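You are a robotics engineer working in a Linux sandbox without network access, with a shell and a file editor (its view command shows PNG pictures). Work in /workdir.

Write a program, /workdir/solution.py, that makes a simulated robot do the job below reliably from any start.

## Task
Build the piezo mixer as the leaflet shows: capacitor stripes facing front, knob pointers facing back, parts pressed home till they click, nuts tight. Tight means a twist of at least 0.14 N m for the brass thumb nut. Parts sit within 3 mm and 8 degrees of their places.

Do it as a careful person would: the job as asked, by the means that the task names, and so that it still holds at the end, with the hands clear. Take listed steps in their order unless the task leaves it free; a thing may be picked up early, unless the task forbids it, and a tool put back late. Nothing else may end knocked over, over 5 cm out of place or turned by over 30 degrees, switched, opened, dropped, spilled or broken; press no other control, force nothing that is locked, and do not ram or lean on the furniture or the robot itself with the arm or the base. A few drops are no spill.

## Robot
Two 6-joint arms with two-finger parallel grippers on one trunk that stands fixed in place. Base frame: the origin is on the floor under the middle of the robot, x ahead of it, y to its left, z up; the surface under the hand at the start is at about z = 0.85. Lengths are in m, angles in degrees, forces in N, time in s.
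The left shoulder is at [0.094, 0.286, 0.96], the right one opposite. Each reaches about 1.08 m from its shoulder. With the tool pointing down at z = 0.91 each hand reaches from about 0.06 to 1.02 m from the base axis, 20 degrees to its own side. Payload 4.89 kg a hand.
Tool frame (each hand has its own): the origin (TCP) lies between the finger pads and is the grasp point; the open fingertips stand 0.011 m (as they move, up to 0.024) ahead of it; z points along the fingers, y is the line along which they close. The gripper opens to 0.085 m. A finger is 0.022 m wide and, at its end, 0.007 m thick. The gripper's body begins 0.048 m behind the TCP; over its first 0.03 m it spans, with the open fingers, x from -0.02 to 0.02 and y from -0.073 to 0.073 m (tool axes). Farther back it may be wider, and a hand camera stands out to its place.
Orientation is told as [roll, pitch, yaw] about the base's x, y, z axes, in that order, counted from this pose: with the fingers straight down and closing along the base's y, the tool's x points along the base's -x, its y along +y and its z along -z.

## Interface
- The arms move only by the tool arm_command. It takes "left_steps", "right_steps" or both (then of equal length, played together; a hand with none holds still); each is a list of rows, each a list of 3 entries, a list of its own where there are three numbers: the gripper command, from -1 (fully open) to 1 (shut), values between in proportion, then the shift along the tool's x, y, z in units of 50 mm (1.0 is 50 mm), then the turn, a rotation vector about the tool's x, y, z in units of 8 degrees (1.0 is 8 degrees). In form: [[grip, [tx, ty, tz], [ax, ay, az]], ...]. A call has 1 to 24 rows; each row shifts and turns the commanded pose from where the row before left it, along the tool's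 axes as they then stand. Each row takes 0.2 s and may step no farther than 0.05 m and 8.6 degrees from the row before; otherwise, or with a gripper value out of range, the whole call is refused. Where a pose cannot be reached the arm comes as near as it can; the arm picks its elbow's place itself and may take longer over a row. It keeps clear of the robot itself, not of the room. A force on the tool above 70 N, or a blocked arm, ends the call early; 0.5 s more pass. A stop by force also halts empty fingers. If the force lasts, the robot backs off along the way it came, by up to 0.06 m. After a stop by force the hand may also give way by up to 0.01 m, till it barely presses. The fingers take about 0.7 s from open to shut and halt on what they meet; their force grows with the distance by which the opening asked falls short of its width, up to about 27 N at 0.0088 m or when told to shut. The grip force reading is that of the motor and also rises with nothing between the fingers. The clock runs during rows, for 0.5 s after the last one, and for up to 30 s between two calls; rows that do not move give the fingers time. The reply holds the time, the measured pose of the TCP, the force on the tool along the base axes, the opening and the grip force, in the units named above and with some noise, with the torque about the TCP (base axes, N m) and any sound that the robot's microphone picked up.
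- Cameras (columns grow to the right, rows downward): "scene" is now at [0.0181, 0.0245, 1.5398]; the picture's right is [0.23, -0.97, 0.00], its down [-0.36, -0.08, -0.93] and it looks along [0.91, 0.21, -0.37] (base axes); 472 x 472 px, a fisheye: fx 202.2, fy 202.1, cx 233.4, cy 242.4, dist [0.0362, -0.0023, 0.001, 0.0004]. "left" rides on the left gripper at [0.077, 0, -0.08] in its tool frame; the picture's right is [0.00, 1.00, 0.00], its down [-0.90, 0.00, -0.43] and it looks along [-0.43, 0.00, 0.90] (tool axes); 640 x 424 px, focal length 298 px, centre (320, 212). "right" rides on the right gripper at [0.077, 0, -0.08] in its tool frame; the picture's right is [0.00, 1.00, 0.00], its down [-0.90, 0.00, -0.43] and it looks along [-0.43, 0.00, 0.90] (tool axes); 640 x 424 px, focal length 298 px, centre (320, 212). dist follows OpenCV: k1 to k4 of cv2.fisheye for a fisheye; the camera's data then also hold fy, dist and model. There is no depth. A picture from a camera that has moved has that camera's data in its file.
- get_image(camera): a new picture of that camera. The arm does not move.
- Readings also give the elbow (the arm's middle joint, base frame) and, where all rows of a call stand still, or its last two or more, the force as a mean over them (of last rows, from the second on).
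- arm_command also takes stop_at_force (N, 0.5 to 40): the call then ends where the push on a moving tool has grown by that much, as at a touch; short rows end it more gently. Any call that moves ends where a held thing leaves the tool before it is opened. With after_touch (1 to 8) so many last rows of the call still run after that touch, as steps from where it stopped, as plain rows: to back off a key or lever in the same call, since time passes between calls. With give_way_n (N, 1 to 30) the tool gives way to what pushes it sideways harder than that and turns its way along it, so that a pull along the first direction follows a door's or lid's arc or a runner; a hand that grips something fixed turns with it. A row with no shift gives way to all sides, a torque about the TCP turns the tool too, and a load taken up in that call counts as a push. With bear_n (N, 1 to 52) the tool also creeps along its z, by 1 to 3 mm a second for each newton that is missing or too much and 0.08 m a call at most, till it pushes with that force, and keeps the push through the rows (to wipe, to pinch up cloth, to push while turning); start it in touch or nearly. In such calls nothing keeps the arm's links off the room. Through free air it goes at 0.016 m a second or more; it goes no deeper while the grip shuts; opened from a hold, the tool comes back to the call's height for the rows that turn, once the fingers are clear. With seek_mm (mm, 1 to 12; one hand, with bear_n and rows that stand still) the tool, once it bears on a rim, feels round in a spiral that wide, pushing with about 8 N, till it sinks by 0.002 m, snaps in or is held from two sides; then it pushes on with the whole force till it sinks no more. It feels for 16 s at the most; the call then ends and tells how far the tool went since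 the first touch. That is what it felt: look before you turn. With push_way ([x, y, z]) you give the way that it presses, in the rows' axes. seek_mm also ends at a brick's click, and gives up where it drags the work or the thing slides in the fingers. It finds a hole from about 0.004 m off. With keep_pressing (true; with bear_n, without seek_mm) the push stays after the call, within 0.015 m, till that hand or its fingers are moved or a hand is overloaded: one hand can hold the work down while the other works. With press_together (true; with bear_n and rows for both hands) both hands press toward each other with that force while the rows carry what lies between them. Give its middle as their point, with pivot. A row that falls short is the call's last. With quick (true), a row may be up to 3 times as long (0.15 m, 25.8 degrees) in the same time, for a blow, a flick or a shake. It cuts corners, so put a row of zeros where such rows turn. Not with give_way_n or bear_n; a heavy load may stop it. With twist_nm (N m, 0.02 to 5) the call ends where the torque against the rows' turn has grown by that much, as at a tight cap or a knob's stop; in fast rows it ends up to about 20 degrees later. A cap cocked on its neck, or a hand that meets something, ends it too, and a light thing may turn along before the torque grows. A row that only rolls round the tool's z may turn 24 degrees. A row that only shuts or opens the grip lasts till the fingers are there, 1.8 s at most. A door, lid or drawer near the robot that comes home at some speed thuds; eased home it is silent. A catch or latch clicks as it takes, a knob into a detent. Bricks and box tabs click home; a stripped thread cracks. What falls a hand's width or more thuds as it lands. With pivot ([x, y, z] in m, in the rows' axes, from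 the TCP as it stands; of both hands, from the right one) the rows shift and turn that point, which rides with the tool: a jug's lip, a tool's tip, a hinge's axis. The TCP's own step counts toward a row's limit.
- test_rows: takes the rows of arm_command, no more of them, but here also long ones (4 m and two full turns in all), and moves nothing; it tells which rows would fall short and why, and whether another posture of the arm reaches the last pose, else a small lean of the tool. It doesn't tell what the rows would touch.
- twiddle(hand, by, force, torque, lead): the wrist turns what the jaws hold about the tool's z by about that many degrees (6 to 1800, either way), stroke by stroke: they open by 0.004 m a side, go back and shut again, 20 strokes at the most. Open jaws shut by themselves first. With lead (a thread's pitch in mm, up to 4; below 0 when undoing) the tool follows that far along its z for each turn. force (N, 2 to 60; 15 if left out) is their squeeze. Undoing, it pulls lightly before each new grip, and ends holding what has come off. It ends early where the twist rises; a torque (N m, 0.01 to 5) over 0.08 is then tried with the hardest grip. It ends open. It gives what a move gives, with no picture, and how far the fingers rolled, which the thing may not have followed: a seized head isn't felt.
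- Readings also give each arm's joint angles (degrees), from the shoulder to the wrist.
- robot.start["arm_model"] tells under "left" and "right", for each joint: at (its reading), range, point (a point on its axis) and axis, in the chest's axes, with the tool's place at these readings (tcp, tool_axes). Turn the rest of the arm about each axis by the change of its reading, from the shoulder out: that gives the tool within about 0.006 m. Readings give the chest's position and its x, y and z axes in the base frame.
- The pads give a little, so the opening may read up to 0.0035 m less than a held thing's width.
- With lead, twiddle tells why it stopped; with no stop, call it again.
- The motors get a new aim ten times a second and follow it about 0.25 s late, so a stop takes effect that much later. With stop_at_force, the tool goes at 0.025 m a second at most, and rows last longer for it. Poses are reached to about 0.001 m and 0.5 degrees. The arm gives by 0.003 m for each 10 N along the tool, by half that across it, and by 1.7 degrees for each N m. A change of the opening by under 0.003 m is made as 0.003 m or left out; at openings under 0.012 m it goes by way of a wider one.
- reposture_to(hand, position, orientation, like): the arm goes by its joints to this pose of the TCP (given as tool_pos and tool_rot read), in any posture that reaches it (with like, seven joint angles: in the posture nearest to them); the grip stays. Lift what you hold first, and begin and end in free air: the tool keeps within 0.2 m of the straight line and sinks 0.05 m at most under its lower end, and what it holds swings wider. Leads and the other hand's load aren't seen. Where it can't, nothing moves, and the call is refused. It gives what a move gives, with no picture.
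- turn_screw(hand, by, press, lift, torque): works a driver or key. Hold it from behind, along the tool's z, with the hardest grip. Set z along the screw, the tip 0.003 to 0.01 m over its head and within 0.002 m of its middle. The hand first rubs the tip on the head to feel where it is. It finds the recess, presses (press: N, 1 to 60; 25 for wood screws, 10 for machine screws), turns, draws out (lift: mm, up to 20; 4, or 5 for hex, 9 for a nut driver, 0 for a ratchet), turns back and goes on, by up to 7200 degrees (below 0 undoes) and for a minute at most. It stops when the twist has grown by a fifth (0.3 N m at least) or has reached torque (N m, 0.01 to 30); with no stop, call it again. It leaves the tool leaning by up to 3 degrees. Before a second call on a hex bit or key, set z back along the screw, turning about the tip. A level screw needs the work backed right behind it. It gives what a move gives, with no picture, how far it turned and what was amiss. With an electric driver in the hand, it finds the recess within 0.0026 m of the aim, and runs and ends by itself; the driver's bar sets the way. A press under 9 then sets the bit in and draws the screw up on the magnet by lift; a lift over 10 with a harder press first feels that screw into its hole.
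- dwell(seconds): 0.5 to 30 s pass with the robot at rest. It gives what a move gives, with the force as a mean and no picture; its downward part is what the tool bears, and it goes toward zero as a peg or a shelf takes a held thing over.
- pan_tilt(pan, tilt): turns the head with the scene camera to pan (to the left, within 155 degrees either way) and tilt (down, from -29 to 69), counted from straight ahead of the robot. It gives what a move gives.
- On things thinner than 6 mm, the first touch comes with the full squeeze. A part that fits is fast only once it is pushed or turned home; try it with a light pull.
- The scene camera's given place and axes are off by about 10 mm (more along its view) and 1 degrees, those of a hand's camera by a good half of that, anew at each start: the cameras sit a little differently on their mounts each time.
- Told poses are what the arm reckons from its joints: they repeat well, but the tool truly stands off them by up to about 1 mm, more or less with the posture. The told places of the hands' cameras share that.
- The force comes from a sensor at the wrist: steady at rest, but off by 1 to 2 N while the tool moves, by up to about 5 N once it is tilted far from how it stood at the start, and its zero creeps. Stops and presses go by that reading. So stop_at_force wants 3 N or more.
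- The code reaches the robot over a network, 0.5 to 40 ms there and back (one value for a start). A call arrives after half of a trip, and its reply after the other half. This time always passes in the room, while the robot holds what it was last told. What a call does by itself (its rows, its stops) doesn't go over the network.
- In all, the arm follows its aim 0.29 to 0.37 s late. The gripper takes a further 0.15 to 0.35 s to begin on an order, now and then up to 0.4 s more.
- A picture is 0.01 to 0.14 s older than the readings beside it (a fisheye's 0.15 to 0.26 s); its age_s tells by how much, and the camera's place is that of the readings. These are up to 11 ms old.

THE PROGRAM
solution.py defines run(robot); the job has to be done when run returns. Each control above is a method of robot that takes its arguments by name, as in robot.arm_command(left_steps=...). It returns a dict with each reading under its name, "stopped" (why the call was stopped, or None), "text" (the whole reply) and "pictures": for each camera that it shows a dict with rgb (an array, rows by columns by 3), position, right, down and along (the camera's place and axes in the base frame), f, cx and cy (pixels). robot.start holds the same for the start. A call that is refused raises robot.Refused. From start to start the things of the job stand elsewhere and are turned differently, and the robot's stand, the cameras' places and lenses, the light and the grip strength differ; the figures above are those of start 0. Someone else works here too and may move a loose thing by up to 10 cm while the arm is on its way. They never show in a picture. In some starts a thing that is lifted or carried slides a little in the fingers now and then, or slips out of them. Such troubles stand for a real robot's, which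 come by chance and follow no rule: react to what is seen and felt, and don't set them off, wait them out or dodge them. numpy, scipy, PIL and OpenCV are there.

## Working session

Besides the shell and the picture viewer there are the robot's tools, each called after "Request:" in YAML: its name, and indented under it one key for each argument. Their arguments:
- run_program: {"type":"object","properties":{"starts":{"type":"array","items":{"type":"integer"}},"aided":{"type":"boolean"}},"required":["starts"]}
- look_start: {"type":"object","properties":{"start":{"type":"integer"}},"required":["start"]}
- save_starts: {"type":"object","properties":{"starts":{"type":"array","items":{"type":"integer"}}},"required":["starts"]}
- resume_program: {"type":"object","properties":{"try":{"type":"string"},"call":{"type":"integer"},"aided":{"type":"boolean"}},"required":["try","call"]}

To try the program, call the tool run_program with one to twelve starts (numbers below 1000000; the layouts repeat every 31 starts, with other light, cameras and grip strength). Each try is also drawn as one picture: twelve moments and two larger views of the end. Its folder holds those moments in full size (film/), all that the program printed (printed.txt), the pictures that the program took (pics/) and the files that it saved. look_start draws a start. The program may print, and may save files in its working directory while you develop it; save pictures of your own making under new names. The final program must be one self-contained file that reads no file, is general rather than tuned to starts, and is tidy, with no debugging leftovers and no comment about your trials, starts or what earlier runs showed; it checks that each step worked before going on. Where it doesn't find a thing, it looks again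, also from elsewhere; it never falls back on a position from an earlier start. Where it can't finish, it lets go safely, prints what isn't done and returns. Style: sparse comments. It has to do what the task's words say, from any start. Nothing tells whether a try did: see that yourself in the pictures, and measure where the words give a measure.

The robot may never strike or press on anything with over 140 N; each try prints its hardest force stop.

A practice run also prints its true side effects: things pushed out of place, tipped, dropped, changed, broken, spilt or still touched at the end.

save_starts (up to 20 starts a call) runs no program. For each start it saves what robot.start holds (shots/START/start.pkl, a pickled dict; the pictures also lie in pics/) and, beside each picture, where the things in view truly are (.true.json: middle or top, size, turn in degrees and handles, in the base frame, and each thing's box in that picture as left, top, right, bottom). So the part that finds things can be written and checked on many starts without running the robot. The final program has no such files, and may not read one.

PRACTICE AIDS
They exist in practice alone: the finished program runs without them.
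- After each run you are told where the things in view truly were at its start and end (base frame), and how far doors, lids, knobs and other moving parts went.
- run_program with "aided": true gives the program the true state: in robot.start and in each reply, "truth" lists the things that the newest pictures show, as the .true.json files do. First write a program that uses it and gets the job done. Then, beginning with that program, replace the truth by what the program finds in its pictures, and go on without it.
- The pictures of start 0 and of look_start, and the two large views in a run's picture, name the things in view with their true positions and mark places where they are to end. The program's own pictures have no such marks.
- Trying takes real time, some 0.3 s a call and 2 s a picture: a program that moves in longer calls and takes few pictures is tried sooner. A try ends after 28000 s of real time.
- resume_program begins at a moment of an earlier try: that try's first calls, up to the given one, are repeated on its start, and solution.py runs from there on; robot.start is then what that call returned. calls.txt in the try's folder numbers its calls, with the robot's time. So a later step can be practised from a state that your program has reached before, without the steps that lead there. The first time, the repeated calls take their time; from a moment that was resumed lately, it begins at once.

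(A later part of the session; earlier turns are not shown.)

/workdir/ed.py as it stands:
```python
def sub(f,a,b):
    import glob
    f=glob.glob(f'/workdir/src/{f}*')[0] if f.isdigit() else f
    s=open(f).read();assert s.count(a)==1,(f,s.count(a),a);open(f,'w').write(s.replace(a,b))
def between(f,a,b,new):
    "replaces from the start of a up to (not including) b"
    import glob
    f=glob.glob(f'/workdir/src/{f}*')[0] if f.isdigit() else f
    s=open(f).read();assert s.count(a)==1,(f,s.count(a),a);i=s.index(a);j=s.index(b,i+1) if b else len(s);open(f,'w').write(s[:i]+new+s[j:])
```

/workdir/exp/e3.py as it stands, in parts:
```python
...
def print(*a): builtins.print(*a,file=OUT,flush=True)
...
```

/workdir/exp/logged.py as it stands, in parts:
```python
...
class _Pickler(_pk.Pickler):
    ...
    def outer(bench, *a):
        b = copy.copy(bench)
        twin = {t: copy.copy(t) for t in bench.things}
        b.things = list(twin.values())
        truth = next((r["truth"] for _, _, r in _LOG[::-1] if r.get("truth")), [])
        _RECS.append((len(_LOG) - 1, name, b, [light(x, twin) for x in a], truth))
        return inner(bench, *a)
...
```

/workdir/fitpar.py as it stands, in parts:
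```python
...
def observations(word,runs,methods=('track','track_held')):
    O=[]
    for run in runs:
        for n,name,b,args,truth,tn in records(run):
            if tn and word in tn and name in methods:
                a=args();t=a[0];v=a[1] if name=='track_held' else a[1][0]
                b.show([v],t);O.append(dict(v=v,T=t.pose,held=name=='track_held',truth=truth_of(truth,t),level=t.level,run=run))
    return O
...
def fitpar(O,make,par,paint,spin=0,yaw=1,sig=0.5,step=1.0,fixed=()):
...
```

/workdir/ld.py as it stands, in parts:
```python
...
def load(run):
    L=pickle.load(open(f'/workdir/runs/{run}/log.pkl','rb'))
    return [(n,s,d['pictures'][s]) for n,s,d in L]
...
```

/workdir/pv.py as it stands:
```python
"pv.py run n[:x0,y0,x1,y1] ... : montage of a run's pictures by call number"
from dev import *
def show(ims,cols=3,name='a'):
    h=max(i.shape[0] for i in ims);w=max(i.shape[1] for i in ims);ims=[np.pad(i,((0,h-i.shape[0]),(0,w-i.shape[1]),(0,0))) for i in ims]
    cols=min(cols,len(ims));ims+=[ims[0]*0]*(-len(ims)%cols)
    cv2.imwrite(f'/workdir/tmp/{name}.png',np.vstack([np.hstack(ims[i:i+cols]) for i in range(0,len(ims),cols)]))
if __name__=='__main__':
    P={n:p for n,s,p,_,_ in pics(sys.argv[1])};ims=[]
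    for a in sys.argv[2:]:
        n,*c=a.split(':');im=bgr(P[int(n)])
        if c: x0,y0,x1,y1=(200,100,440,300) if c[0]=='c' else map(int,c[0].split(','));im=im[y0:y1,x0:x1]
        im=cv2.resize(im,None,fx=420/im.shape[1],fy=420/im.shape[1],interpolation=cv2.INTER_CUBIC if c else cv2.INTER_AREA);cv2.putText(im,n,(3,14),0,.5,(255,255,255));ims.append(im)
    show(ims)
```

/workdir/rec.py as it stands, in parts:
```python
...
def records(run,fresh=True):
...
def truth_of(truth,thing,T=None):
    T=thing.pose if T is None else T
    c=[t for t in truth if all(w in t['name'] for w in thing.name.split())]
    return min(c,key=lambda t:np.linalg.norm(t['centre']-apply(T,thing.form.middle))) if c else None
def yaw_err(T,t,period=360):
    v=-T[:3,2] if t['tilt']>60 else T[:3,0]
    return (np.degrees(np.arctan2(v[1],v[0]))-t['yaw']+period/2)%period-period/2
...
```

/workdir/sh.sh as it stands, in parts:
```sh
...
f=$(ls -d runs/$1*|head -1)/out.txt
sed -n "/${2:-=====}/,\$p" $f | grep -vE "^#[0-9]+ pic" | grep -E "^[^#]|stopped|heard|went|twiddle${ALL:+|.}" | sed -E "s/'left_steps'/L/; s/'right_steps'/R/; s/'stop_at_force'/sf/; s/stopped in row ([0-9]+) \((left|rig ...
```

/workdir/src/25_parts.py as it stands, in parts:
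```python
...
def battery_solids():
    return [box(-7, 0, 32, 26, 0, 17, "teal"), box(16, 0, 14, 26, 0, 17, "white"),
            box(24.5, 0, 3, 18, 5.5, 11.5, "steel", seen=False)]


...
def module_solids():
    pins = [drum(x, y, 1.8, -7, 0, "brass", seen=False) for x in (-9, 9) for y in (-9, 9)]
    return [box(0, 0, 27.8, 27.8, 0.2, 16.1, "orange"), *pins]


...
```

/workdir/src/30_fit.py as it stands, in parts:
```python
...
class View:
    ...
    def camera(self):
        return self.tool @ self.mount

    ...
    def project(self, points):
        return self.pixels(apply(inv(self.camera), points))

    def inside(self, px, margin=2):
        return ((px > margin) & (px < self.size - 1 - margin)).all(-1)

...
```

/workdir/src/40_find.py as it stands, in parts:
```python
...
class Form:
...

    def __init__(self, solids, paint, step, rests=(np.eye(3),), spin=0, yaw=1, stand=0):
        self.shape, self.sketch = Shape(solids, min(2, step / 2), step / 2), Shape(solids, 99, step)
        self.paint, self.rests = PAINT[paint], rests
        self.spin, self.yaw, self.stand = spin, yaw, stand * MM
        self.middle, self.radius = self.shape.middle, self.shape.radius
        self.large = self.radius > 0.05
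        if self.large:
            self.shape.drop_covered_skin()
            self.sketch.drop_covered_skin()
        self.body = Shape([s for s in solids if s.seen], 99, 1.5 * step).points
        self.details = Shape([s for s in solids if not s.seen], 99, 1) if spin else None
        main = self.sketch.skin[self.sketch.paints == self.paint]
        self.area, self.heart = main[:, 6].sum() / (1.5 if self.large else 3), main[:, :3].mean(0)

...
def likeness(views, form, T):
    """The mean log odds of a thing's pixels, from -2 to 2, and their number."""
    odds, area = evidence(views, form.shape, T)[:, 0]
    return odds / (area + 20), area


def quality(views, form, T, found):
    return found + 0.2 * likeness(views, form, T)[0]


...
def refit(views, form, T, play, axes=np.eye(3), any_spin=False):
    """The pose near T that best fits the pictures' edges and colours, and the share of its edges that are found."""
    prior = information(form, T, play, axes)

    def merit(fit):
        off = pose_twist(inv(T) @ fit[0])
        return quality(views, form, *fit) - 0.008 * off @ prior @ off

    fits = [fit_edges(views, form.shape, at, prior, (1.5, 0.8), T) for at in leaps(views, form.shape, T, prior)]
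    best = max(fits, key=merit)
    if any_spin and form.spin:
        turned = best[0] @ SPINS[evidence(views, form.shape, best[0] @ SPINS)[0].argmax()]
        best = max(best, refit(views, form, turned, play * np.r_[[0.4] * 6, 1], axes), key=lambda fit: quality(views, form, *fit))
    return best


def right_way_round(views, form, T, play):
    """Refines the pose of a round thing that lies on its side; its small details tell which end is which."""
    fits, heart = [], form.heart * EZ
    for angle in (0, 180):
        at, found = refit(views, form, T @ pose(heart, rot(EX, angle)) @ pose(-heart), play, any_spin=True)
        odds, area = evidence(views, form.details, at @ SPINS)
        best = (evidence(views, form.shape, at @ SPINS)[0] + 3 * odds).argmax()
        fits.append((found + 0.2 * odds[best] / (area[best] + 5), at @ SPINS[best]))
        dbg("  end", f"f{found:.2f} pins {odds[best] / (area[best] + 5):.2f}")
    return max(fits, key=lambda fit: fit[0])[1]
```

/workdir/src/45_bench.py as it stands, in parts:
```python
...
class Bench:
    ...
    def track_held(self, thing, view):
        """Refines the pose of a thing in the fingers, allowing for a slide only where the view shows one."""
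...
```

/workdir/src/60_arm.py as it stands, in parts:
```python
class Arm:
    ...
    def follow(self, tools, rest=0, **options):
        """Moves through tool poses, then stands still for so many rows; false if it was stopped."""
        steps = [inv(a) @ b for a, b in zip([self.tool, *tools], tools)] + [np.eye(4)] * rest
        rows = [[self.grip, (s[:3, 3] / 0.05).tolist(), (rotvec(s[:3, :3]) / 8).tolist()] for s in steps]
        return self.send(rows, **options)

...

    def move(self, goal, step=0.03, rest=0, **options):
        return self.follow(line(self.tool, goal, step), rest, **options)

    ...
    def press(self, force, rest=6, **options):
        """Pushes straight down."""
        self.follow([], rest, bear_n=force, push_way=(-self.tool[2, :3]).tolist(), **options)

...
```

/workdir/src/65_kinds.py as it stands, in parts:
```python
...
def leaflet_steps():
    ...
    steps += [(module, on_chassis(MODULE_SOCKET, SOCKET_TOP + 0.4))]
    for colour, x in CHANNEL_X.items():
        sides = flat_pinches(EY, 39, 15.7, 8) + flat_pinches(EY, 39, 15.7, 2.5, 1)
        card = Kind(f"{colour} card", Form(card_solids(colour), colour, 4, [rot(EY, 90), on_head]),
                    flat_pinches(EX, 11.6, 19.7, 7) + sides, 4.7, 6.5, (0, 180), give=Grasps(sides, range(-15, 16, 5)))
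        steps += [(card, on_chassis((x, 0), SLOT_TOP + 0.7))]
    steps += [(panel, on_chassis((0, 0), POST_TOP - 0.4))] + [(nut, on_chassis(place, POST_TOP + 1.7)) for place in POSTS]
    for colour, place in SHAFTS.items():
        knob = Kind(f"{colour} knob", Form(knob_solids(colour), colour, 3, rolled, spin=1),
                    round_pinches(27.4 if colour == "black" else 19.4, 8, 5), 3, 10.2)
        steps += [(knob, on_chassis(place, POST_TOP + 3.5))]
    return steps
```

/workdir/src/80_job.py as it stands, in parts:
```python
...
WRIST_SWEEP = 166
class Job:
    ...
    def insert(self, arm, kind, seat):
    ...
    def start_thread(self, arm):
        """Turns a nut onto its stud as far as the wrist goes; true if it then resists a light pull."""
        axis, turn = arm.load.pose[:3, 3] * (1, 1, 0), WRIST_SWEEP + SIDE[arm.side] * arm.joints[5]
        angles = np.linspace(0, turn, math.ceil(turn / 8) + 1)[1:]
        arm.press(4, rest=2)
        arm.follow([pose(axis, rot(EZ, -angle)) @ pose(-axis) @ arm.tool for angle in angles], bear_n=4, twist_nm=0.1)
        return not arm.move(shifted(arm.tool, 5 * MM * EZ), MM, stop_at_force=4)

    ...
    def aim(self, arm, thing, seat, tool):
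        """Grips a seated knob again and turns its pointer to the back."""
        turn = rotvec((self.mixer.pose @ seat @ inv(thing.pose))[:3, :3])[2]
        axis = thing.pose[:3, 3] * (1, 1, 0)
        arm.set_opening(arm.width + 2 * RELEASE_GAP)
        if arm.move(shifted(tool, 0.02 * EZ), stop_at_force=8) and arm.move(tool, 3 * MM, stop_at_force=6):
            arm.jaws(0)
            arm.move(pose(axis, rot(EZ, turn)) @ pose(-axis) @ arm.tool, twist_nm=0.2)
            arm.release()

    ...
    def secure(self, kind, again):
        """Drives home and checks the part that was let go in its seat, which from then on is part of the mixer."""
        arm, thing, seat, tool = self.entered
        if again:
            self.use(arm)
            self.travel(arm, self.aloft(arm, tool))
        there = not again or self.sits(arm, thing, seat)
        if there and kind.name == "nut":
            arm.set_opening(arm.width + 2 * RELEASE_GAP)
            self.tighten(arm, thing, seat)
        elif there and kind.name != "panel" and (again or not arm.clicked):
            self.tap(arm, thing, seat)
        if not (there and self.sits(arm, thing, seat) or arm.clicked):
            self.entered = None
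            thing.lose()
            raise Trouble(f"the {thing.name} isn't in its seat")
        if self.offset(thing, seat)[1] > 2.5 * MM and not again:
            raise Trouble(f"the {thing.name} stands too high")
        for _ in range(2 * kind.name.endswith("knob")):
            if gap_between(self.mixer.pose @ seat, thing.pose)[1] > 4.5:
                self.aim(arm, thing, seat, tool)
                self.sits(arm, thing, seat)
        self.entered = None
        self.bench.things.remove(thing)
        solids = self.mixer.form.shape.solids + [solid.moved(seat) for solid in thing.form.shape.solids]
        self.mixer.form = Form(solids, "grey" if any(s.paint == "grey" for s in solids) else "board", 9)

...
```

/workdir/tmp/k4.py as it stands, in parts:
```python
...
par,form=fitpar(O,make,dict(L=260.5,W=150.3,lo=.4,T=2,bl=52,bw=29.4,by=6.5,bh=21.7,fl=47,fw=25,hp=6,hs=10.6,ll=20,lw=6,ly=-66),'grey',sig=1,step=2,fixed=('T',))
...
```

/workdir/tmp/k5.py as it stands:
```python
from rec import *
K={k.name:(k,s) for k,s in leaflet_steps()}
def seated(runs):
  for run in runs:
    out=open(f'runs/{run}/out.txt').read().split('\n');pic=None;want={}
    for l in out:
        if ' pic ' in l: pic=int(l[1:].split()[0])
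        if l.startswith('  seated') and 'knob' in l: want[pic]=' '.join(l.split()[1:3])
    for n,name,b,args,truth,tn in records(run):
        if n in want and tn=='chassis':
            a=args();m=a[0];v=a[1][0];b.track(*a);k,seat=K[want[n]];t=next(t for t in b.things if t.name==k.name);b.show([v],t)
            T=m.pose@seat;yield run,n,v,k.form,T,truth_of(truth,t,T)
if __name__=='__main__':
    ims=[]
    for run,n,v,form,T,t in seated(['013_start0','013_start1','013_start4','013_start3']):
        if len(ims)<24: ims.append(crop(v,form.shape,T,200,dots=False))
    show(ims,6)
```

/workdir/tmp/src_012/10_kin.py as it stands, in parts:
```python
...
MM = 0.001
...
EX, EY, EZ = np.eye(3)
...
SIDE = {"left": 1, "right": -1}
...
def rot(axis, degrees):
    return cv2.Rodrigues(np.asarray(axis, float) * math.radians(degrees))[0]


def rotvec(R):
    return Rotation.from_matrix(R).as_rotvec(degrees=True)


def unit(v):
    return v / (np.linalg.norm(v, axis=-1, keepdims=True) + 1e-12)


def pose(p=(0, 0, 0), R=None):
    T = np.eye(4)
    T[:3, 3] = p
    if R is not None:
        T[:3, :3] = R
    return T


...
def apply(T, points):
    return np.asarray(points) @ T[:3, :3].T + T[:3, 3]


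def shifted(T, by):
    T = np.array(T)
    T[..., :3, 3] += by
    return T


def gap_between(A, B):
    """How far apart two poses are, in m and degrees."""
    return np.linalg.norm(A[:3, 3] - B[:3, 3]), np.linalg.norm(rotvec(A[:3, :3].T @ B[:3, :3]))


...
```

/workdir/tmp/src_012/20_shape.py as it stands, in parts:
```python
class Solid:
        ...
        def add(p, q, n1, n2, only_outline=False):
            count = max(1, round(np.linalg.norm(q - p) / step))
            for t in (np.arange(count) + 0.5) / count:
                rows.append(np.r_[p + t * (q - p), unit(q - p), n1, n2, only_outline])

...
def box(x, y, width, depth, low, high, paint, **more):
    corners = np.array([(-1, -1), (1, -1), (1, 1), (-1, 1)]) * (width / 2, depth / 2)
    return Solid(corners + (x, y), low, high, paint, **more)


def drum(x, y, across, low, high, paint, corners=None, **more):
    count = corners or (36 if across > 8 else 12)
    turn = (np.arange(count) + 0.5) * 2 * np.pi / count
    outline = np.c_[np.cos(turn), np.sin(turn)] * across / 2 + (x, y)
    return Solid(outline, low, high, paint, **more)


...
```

```bash
cd /workdir && export OMP_NUM_THREADS=1 PYTHONPATH=/workdir:$PYTHONPATH && python - <<'EOF'
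from ed import *
sub('40','''rests=(np.eye(3),), spin=0, yaw=1, stand=0):''','''rests=(np.eye(3),), spin=0, yaw=1, stand=0, pointer=False):''')
sub('40','''self.spin, self.yaw, self.stand = spin, yaw, stand * MM''','''self.spin, self.yaw, self.stand, self.pointer = spin, yaw, stand * MM, pointer''')
sub('40','''key=lambda fit: quality(views, form, *fit))
    return best
''','''key=lambda fit: quality(views, form, *fit))
    return (pointed(views, form, best[0]), best[1]) if any_spin and form.pointer else best


def pointed(views, form, T):
    """A knob's pose turned to where its white pointer is, if the views show that on its top."""
    radius, _, top = form.shape.outer.max(0)
    strip = np.array([(x * MM, y * radius, top, 1) for x in np.linspace(-4, 4, 33) for y in np.linspace(0.15, 0.85, 12)])
    turns = T @ np.array([pose(R=rot(EZ, angle)) for angle in range(360)])
    points, lines = strip @ turns[:, :3].transpose(0, 2, 1), [np.zeros(360)]
    for view in views:
        px = np.float32(view.project(points))
        if unit(view.camera[:3, 3] - T[:3, 3]) @ T[:3, 2] > 0.4 and view.inside(px).all():
            white = cv2.remap(view.rgb.min(2), px, None, cv2.INTER_LINEAR).reshape(360, 33, 12)
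            rise = white[:, 3:] - white[:, :-3]
            ridge = rise[:, :-10] - rise[:, 10:]
            lines.append((ridge.mean(2) - 0.5 * ridge.std(2)).max(1))
    best = max(lines, key=np.max)
    return turns[best.argmax()] if best.max() > 50 else T
''')
sub('65','''colour, 3, rolled, spin=1),''','''colour, 3, rolled, spin=1, pointer=True),''')
sub('65','''8, 5), 3, 10.2)''','''8, 5), 3, 10.2, force=19)''')
sub('60','''    def move(self, goal''','''    def swivel(self, point, degrees, step, **options):
        """Turns the tool about the vertical through a point."""
        angles = np.linspace(0, degrees, math.ceil(abs(degrees) / step) + 1)[1:]
        return self.follow([pose(point, rot(EZ, angle)) @ pose(-point) @ self.tool for angle in angles], **options)

    def move(self, goal''')
between('80','''        axis, turn = arm.load.pose''','''        return not arm.move(shifted(arm.tool, 5''','''        arm.press(4, rest=2)
        arm.swivel(arm.load.pose[:3, 3], -WRIST_SWEEP - SIDE[arm.side] * arm.joints[5], 8, bear_n=4, twist_nm=0.1)
''')
sub('80','''        axis = thing.pose[:3, 3] * (1, 1, 0)
''','')
sub('80','''arm.move(pose(axis, rot(EZ, turn)) @ pose(-axis) @ arm.tool, twist_nm=0.2)''','''arm.swivel(thing.pose[:3, 3], turn, 2, twist_nm=0.25)''')
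sub('80','''range(2 * kind.name.endswith("knob")):
            if gap_between(self.mixer.pose @ seat, thing.pose)[1] > 4.5:''','''range(3 * kind.form.pointer):
            if gap_between(self.mixer.pose @ seat, thing.pose)[1] > 3.5:''')
EOF
cat > tmp/k7.py <<'EOF'
import sys;sys.path.insert(0,'/workdir/tmp')
from k5 import *
for run in ['013_start0','013_start1','013_start4','013_start3']:
    row=[]
    for n,name,b,args,truth,tn in records(run):
        if tn and 'knob' in tn:
            a=args();t=a[0]
            try: getattr(b,name)(*a)
            except Trouble as e: print(n,e);continue
            if t.pose is None: row.append('lost');continue
            tr=truth_of(truth,t)
            row.append('%s%s%.0f'%(tn[0],'H' if name=='track_held' else 'T',yaw_err(t.pose,tr)) if tr else '-')
    print(run,*row)
print([round(yaw_err(refit([v],form,T,np.array([1,1,2,0,0,.5,5]),any_spin=True)[0],t),1) for run,n,v,form,T,t in seated(['013_start0','013_start1','013_start4','013_start3'])])
EOF
python tmp/k7.py | sed 's/np.float64//g'; cat fitpar.py; cat tmp/k4.py
```

```text
013_start0 rT1 rT-1 rH0 rH0 rH-0 yT-0 yT-3 yH-0 yH-0 yH0 gT-1 gT-1 gH1 gH0 gH-0 bT0 bT1 bH0 bH0 bH-0 bT-1 bT1 bH-0 bH-0 bH-0
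013_start1 rT-1 rT-0 rH0 rH0 rH0 yT-1 yT1 yH2 yH1 yH1 gT-2 gT-1 gH-0 gH0 gH0 bT0 lost bT-1 bT-1 bH2 bH2 bH1 bT-0 bT1 bH-0 bH0 bH0
013_start4 rT0 rT0 rH-1 rH-1 rH-1 yT-3 yT1 yT-0 yH-1 yH-2 yH-2 gT1 gT-1 gH-2 gH-2 gH-2 bT-0 bT0 bH-0 bH-0 bH-1 bT0 bT0 bH1 bH2 bH2
013_start3 rT1 rT1 rH-1 rH-1 rH-1 yT1 yT1 yH2 yH1 yH1 gT-1 gT-1 gH1 gH1 gH1 bT-0 bT-1 lost bT-0 bT-0 bH-1 bH-0 bH-0 bT1 bT0 bH-0 bH-1 bH-0
"joint fit of model dimensions and poses over recorded close-ups"
from rec import *
from scipy.spatial import cKDTree
def observations(word,runs,methods=('track','track_held')):
    O=[]
    for run in runs:
        for n,name,b,args,truth,tn in records(run):
            if tn and word in tn and name in methods:
                a=args();t=a[0];v=a[1] if name=='track_held' else a[1][0]
                b.show([v],t);O.append(dict(v=v,T=t.pose,held=name=='track_held',truth=truth_of(truth,t),level=t.level,run=run))
    return O
def match(view,shape,T,index,reach):
    steps,strength,slopes=view.profiles(shape,T,index,2*reach)
    merit=ridges(strength)*np.exp(-0.5*(steps/reach)**2);best=merit.argmax(1)
    b,p,a=(strength[np.arange(len(best)),best+k] for k in range(3))
    off=steps[best]+0.25*np.clip((b-a)/(b-2*p+a-1e-6),-1,1)
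    w=(merit.max(1)>0)*p**2/(p**2+1)
    return off,w/(1+(off/(0.6*reach))**2)**2,slopes
def fitpar(O,make,par,paint,spin=0,yaw=1,sig=0.5,step=1.0,fixed=()):
    names=[k for k in par if k not in fixed];p0=dict(par);par=dict(par)
    for it,reach in enumerate((2,2,1.5,1.5,1.2,1,1,.8,.8)):
        if it in (0,3):
            form=Form(make(**par),paint,3,spin=spin,yaw=yaw)
            for o in O:
                o.setdefault('T0',o['T'])
                o['play']=np.array([2,2,1.5,.7,.7,3*yaw,6*spin]) if o['held'] else form.play(3,4,o['level'])
                o['T'],o['f']=refit([o['v']],form,o['T0'],o['play'])
                o['prior']=information(form,o['T0'],o['play'])
        sh=Shape(make(**par),step,20);D=[]
        for k in names:
            s2=Shape(make(**{**par,k:par[k]+.02}),step,20)
            key=lambda e:np.c_[e[:,:3]/MM,e[:,3:12]*3]
            j=cKDTree(key(s2.edges)).query(key(sh.edges))[1];d=(s2.edges[j,:3]-sh.edges[:,:3])/.02
            d-=sh.edges[:,3:6]*dot(d,sh.edges[:,3:6])[:,None];d[np.linalg.norm(d,axis=1)>3*MM]=0;D.append(d)
        D=np.stack(D,2);H=np.eye(len(names))/sig**2;g=-H@np.array([par[k]-p0[k] for k in names]);keep=[]
        for o in O:
            idx=o['v'].edge_samples(sh,o['T'])
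            if len(idx)<20: continue
            off,w,J=match(o['v'],sh,o['T'],idx,reach);K=np.einsum('ni,nik->nk',J[:,:3],D[idx])
            A=J.T*w@J+o['prior'];B=J.T*w@K;a=J.T@(w*off)-o['prior']@pose_twist(inv(o['T0'])@o['T'])
            H+=K.T*w@K-B.T@np.linalg.solve(A,B);g+=K.T@(w*off)-B.T@np.linalg.solve(A,a);keep.append((o,A,B,a))
        d=np.linalg.solve(H,g)
        for o,A,B,a in keep: o['T']=o['T']@twist_pose(np.linalg.solve(A,a-B@d))
        for k,x in zip(names,d): par[k]+=x
    print({k:(round(par[k],2),round(s,2)) for k,s in zip(names,np.sqrt(np.diag(np.linalg.inv(H))))})
    form=Form(make(**par),paint,3,spin=spin,yaw=yaw)
    for o in O: o['T'],o['f']=fit_edges([o['v']],form.shape,o['T'],o['prior'],(1.5,.8),o['T0'])
    print('found',np.array([o['f'] for o in O]))
    return par,form
from fitpar import *
O=observations('panel',['012_start4','012_start5'])
def make(L,W,lo,T,bl,bw,by,bh,fl,fw,hp,hs,ll,lw,ly):
    solids = [box(0, 0, L, W, lo, T, "grey"), box(0, by, bl, bw, T, bh, "black"), patch(0, by, fl, fw, bh, "cream")]
    solids += [spot(x, y, hp, T, "black") for x, y in POSTS]
    solids += [spot(x, y, hs, T, "black") for x, y in SHAFTS.values()]
    return solids + [patch(x, ly, ll, lw, T, colour) for colour, x in CHANNEL_X.items()]
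for o in O: o['level']=False
par,form=fitpar(O,make,dict(L=260.5,W=150.3,lo=.4,T=2,bl=52,bw=29.4,by=6.5,bh=21.7,fl=47,fw=25,hp=6,hs=10.6,ll=20,lw=6,ly=-66),'grey',sig=1,step=2,fixed=('T',))
print([(o['T'][2,3]+.002-o['truth']['centre'][2])*1000 for o in O])
ims=[draw(o['v'],[(form.shape,o['T'])],2,crop=False)[:700:,140:1140] for o in O[1:5:3]]
show(ims,1)Traceback (most recent call last):
  File "/workdir/tmp/k7.py", line 14, in <module>
    print([round(yaw_err(refit([v],form,T,np.array([1,1,2,0,0,.5,5]),any_spin=True)[0],t),1) for run,n,v,form,T,t in seated(['013_start0','013_start1','013_start4','013_start3'])])
                                                                                                                     ~~~~~~^^^^^^^^^^^^^^^^^^^^^^^^^^^^^^^^^^^^^^^^^^^^^^^^^^^^^^^
  File "/workdir/tmp/k5.py", line 11, in seated
    a=args();m=a[0];v=a[1][0];b.track(*a);k,seat=K[want[n]];t=next(t for t in b.things if t.name==k.name);b.show([v],t)
                              ~~~~~~~^^^^
  File "/workdir/src/45_bench.py", line 140, in track
    T, found = refit(views, form, thing.pose, play, any_spin=upright)
               ~~~~~^^^^^^^^^^^^^^^^^^^^^^^^^^^^^^^^^^^^^^^^^^^^^^^^^
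  File "/workdir/src/40_find.py", line 160, in refit
    return (pointed(views, form, best[0]), best[1]) if any_spin and form.pointer else best
                                                                    ^^^^^^^^^^^^
AttributeError: 'Form' object has no attribute 'pointer'
```

```bash
cd /workdir && export OMP_NUM_THREADS=1 PYTHONPATH=/workdir:$PYTHONPATH && sed -i 's/^_K=/Form.pointer=False\n_K=/' rec.py && python tmp/k7.py | tail -1 | sed 's/np.float64//g'; for s in 0 1 3 4; do echo S$s; grep -B2 SLID runs/013_start$s/out.txt | grep -v "^--" | grep -v alt | sed -E 's/ +/ /g; s/-0\. /0 /g; s/\. / /g' | cut -c1-130; done; python rec.py battery 013_start0 013_start1 013_start3 013_start4
```

```text
[(-1.0), (0.5), (-0.3), (-0.1), (-0.2), (0.5), (0.1), (-0.7), (-0.4), (0.4), (-0.7), (0.2), (-0.4), (0.8), (-1.4), (1.7), (0.2), (0.1), (-1.2), (-1.9), (-0.7), (0.6), (-0.5), (0.7), (0.6), (-0.7)]
S0
 held battery [ 0.3 -0.1 0.1 0 0 0 ] f0.73 l1.28 E[-0.1 0 -0.4] tilt 0/0 yaw -0.2
 SLID battery [-0.3 0 1.3 0 3.4 0 ] f0.85 l1.35 E[ 1 0 -1.7] tilt 4/0 yaw -0.1
 held capacitor [ 0.1 0.2 0 -0.2 0 0.9] f0.44 l0.94 E[ 0.4 0.2 -3.3] tilt 1/16 yaw 6.7
 SLID capacitor [ 0.9 0.1 -1.5 -0.3 9.1 1.3] f0.65 l0.89 E[ 1.6 0.1 -1.8] tilt 10/16 yaw 6.4
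 held capacitor [ 0 0 0 0 0 0.4] f0.63 l0.97 E[ 2 0.2 -1.8] tilt 0/6 yaw 5.3
 SLID capacitor [ 1.5 0 -0.3 -0.1 3.5 1.3] f0.73 l1.02 E[ 1.1 0.2 -1.4] tilt 3/6 yaw 4.5
 held capacitor [-0.6 0.1 -0.1 0 0 0.5] f0.64 l0.16 E[ 1.4 0.2 -3.5] tilt 2/4 yaw 5.9
 SLID capacitor [ 0.5 0 -2.1 -0.1 2 1.7] f0.75 l0.14 E[ 0.9 0.1 -1.5] tilt 4/4 yaw 4.7
 held module [-0.1 0 0 0 0 0 ] f0.60 l1.82 E[-0.3 0.7 -0.5] tilt 0/0 yaw -0.3
 SLID module [-1 0 1 0 -0.8 0 ] f0.69 l1.83 E[-0.2 -0.1 -1.4] tilt 1/0 yaw -0.3
 held yellow card [-0.2 0.1 0 0 0 0.1] f0.70 l1.26 E[-0.2 -2 0.9] tilt 45/45 yaw -0.6
 SLID yellow card [-0.6 0.1 1.8 0 2.4 0 ] f0.79 l1.32 E[ 0.7 -0.7 -0.5] tilt 45/45 yaw -0.5
S1
 held battery [0 0 0 0 0 -0.] f0.21 l0.21 E[0.2 1.2 5.7] tilt 0/3 yaw -0.1
 SLID battery [ 1.1 0 4.9 0 2.1 0 ] f0.62 l0.60 E[0.9 1.4 0.8] tilt 2/3 yaw -0.1
 held module [-0.2 0 0 0 0 0 ] f0.68 l1.77 E[ 0.3 2.1 -0.8] tilt 0/0 yaw 0.6
 SLID module [-1.4 -0.1 1 0 -1.4 0 ] f0.78 l1.84 E[-0.1 3.1 -1.8] tilt 2/0 yaw 0.6
 held green card [ 0.8 0 0.1 0 0 0 ] f0.50 l0.40 E[1.6 0.5 1.3] tilt 90/94 yaw -2.1
 SLID green card [0.5 0 1.8 0 3.9 0 ] f0.74 l0.66 E[ 2.7 -0.1 -0.5] tilt 94/94 yaw -2.2
S3
 held module [ 0.2 0 0.1 0 0 0 ] f0.69 l1.91 E[ 0.8 0.7 -0.5] tilt 0/0 yaw 0.5
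 SLID module [-0.9 0.1 1.3 0 -1 0.1] f0.84 l1.91 E[ 1.2 1.6 -1.8] tilt 1/0 yaw 0.4
 held red card [ 0.1 -0.3 0 0 0 0 ] f0.50 l0.75 E[-1.1 0 1.6] tilt 90/90 yaw -85.5
 SLID red card [-0.9 -0.2 1.8 0 0.7 0 ] f0.69 l0.93 E[-0.1 0 -0.3] tilt 91/90 yaw -85.5
 held nut [-0.1 -0.2 0 0 0 0 ] f0.20 l0.88 E[0.2 0 5.1] tilt 0/0 yaw 0.0
 SLID nut [ 0.1 0 5.3 0 1.2 0 ] f0.83 l1.64 E[ 0.2 -0.2 -0.1] tilt 1/0 yaw 0.0
S4
 held battery [-0.1 0 0 0 0 0 ] f0.65 l1.36 E[-0.4 -0.2 -0.5] tilt 0/0 yaw 0.0
 SLID battery [ 0.2 0 1.6 0 3.4 0 ] f0.75 l1.44 E[-0.3 0 -1.9] tilt 3/0 yaw 0.0
 held module [ 0.2 0 0 0 0 0 ] f0.74 l1.44 E[ 0.5 0.3 -0.3] tilt 0/0 yaw 1.1
 SLID module [-1.2 0 1.3 0 -1.4 0 ] f0.86 l1.53 E[ 1.1 -0.9 -1.6] tilt 1/0 yaw 1.1
```

View /workdir/tmp/a.png

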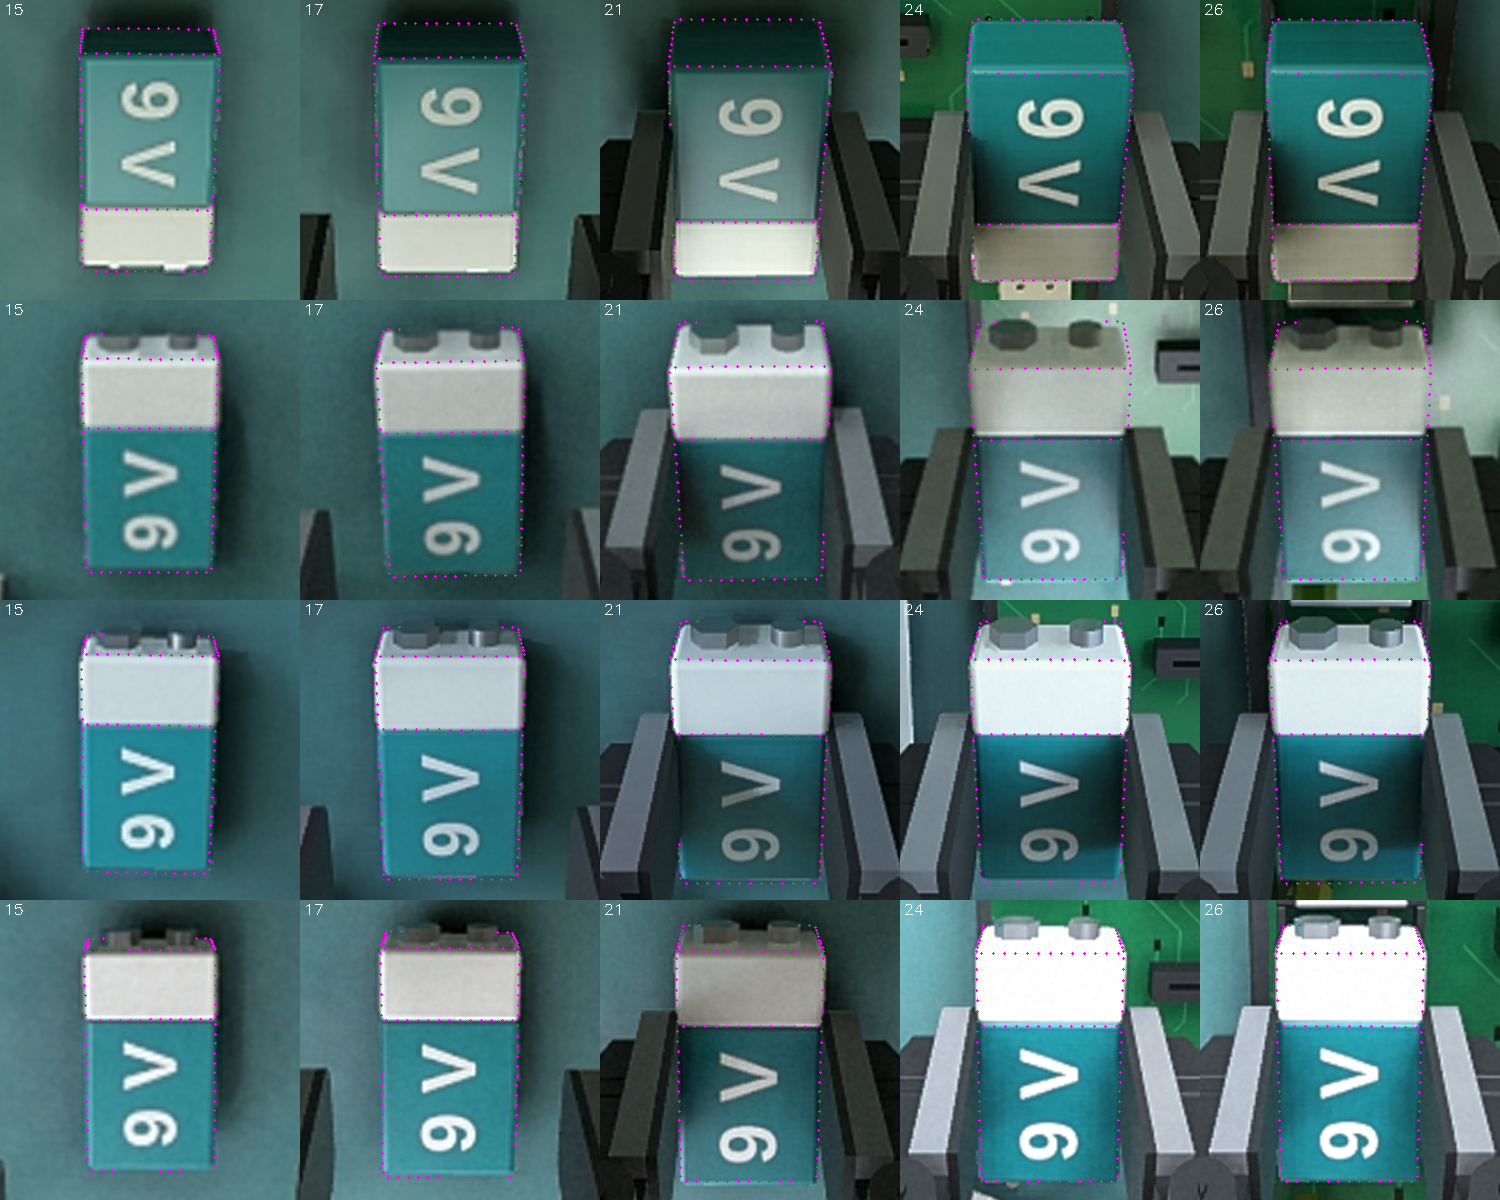

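```bash
cd /workdir && export OMP_NUM_THREADS=1 PYTHONPATH=/workdir:$PYTHONPATH && sed -i "s/np.array(\[2,2,1.5,.7,.7,3\*yaw,6\*spin\]) if o\['held'\]/np.array([1,1,.15,.15,.15,2*yaw,6*spin]) if o['held']/" fitpar.py && cat > tmp/k8.py <<'EOF'
from fitpar import *
R=['013_start0','013_start3','013_start4','013_start1']
def first(O):
    # held poses as grasped only
    out=[];seen=set()
    for o in O:
        if o['held']:
            if o['run'] in seen: continue
            seen.add(o['run'])
        out.append(o)
    return out
O=first(observations('battery',R))
def make(x0,x1,x2,W,lo,H):
    return [box((x0+x1)/2, 0, x1-x0, W, lo, H, "teal"), box((x1+x2)/2, 0, x2-x1, W, lo, H, "white"), box(24.5, 0, 3, 18, 5.5, 11.5, "steel", seen=False)]
par,form=fitpar(O,make,dict(x0=-23,x1=9,x2=23,W=26,lo=0,H=17),'teal',sig=.3,fixed=('x1',))
print([np.round((apply(o['T'],(0,0,.0085))-o['truth']['centre'])*1000,1) for o in O][:6])
O=first(observations('module',R+['012_start4','012_start8'][:0]))
def make(W,lo,H):
    return [box(0, 0, W, W, lo, H, "orange")]+[drum(x, y, 1.8, -7, 0, "brass", seen=False) for x in (-9, 9) for y in (-9, 9)]
par,form=fitpar(O,make,dict(W=27.8,lo=.2,H=16.1),'orange',sig=.3)
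EOF
python tmp/k8.py | sed 's/np.float64//g'; python rec.py module 013_start0 013_start3
```

```text
{'x0': ((-22.58), (0.08)), 'x2': ((22.46), (0.06)), 'W': ((26.29), (0.06)), 'lo': ((0.04), (0.23)), 'H': ((16.81), (0.19))}
found [0.8  0.78 0.76 0.85 0.84 0.77 0.88 0.86 0.79 0.87 0.81 0.74]
[array([ 0.8,  1.3, -0.5]), array([ 0.6,  1.1, -0.5]), array([ 0.3,  1. , -0.5]), array([ 0.8, -1.2, -0.5]), array([ 1.5, -1.4, -0.5]), array([ 1.6, -1. , -0.5])]
{'W': ((27.72), (0.05)), 'lo': ((0.51), (0.15)), 'H': ((16.03), (0.12))}
found [0.88 0.86 0.65 0.9  0.77 0.53 0.92 0.88 0.86 0.85 0.7  0.86 0.85 0.76]
149 the module sits askew in the fingers
```

```bash
cd /workdir && export OMP_NUM_THREADS=1 PYTHONPATH=/workdir:$PYTHONPATH && python - <<'EOF'
from ed import *
sub('25','''[box(-7, 0, 32, 26, 0, 17, "teal"), box(16, 0, 14, 26, 0, 17, "white"),''','''[box(-6.8, 0, 31.6, 26.2, 0.1, 16.9, "teal"), box(15.75, 0, 13.5, 26.2, 0.1, 16.9, "white"),''')
sub('25','''box(0, 0, 27.8, 27.8, 0.2, 16.1, "orange")''','''box(0, 0, 27.7, 27.7, 0.5, 16, "orange")''')
EOF
cat > tmp/k9.py <<'EOF'
from rec import *
import rec,dev
L=[]
def dbg2(*a): L.append(a)
dev.dbg=dbg2;dev.DIFF=lambda A,B,axes=np.eye(3):np.r_[axes.T @ (B[:3, 3] - A[:3, 3]) / MM, axes.T @ rotvec(B[:3, :3] @ A[:3, :3].T)].round(1)
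for run in sys.argv[1:]:
    for n,name,b,args,truth,tn in records(run):
        if name=='track_held' and 'knob' not in tn:
            a=args();t=a[0];L.clear();T0=t.pose
            try: b.track_held(*a)
            except Trouble as e: print(run,n,e,L[0][3],likeness([a[1]],t.form,T0)[1]);continue
            if float(L[1][2])>0.05:
                tr=truth_of(truth,t)
                print(run[-2:],n,tn,L[0][3],'alt',L[1][1][[0,2,4]],L[1][2],'SLID' if len(L)>2 else '', np.round((apply(T0,t.form.middle)-tr['centre'])*1000,1) if tr else '',tr and tr['tilt'],round(np.degrees(np.arccos(T0[2,2].clip(-1,1)))))
EOF
python tmp/k9.py 013_start0 013_start1 013_start3 013_start4
```

```text
t0 24 battery f0.79 l1.15 alt [-0.3  1.   1. ] 0.11  [ 0.5  0.  -0.3] 0 0
t0 26 battery f0.83 l1.52 alt [-0.1 -0.4 -2.8] 0.07  [ 1.3  0.2 -1.4] 3 0
t0 58 capacitor f0.43 l0.92 alt [ 1.6 -0.7 11. ] 0.21 SLID [ 0.5  0.1 -3.3] 16 1
t0 61 capacitor f0.63 l0.98 alt [ 1.4 -0.3  3.4] 0.11 SLID [ 2.   0.2 -1.9] 6 0
t0 68 capacitor f0.64 l0.16 alt [ 0.4 -2.1  2. ] 0.11 SLID [ 0.9  0.1 -3.6] 4 2
t0 90 capacitor f0.69 l0.80 alt [-0.  -0.   1.8] 0.08  [-0.5 -0.2 -0.1] 90 90
t0 93 capacitor f0.68 l0.36 alt [-0.6  0.7  1.7] 0.13  [ 0.   0.2 -0. ] 45 45
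t0 131 module f0.64 l1.58 alt [ 0.7 -0.6  3.6] 0.06  [-0.1 -0.4 -1.1] 1 0
t0 185 red card f0.64 l0.87 alt [-0.3  1.3  3.1] 0.07  [ 0.2 -1.  -0.1] 0 0
t0 209 yellow card f0.72 l0.47 alt [-0.6  0.6  0.8] 0.06  [-0.3 -0.2 -0.6] 45 45
t0 257 yellow card f0.67 l0.59 alt [-0.7  0.8  0.3] 0.06  [ 0.6  0.4 -0.6] 45 45
t0 268 yellow card f0.70 l1.26 alt [-0.6  1.8  2.4] 0.09 SLID [-0.4 -2.1  0.8] 45 45
t0 290 green card f0.71 l1.60 alt [-0.1  0.5 -1.6] 0.07  [ 0.9  1.  -0.2] 90 90
t0 293 green card f0.74 l1.50 alt [-0.5  0.6 -2. ] 0.08  [1.1 0.2 0. ] 90 90
t0 343 blue card f0.69 l1.45 alt [0.  0.8 1.4] 0.06  [-0.4  0.  -0.2] 90 90
t0 346 blue card f0.65 l0.89 alt [-0.4  1.1 -0.3] 0.06  [ 0.4  0.6 -0.5] 30 30
t0 361 blue card f0.64 l0.67 alt [-0.   0.5  2.5] 0.06  [ 0.2 -0.5 -1.1] 1 0
013_start0 567 the nut sits askew in the fingers f0.00 l0.00 0.0
t1 24 battery f0.20 l0.29 alt [ 0.7  5.1 -0.4] 0.43 SLID [0.4 1.2 5.7] 3 0
t1 26 battery f0.58 l1.08 alt [-0.9 -0.1 -4.5] 0.10 SLID [0.6 0.8 0.7] 6 0
t1 121 red card f0.71 l1.24 alt [-0.1  0.2 -1.6] 0.06  [ 1.3  0.9 -0.2] 90 90
t1 135 red card f0.72 l1.27 alt [-0.2  1.2  1.6] 0.06  [ 0.3 -0.9 -0.1] 45 45
t1 139 red card f0.65 l0.89 alt [0.  1.3 3. ] 0.08 SLID [ 0.8 -0.2  0.2] 0 0
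t1 141 red card f0.63 l0.57 alt [-0.5  1.3  0.3] 0.07  [ 1.  -0.4 -0.2] 0 0
t1 173 yellow card f0.72 l1.29 alt [-0.4  1.1  2.2] 0.09  [ 0.1 -1.4  0.5] 45 45
t1 198 green card f0.50 l0.40 alt [0.7 1.4 3.9] 0.24 SLID [2.2 0.2 1.9] 94 90
t1 286 blue card f0.60 l0.23 alt [ 0.2 -1.9 -1.9] 0.06  [0.2 2.  1.7] 0 0
t3 68 capacitor f0.62 l0.49 alt [-0.2  0.5 -1.6] 0.06  [-0.1  0.6 -0.5] 91 90
t3 111 capacitor f0.72 l0.77 alt [ 0.6 -0.8  1.8] 0.08  [0.9 1.2 1.3] 45 45
t3 146 module f0.57 l1.78 alt [ 1.  -1.8  1. ] 0.18 SLID [-0.6  0.2 -0.5] 0 0
013_start3 149 the module sits askew in the fingers f0.21 l-1.47 4878.4434
t3 202 red card f0.49 l0.66 alt [-1.   1.8  0.7] 0.19 SLID [-1.   0.2  1.6] 90 90
t3 285 yellow card f0.70 l1.01 alt [0.8 0.4 3.2] 0.07  [ 0.4  0.3 -0.8] 45 45
t3 426 nut f0.20 l0.91 alt [0.1 5.3 1.2] 0.63 SLID [ 0.3 -0.2  5.1] 0 0
t4 21 battery f0.76 l1.44 alt [-0.   1.3  2.6] 0.08 SLID [-0.3  0.1 -0.5] 0 0
t4 24 battery f0.64 l1.56 alt [-0.3 -0.8 -2.8] 0.07  [ 0.4  0.  -1.7] 4 0
t4 26 battery f0.60 l1.60 alt [ 1.  -1.6 -0. ] 0.16 SLID [ 1.6  1.3 -2. ] 4 0
t4 89 module f0.79 l1.50 alt [-0.6  0.6 -1.2] 0.08  [ 0.6  0.  -0.3] 0 0
t4 140 red card f0.74 l1.11 alt [-0.7  1.2 -0.3] 0.07  [ 0.3  0.3 -0.1] 45 45
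t4 195 yellow card f0.69 l0.94 alt [-0.6  1.2  2.1] 0.09 SLID [-1.   0.   0.6] 45 45
```

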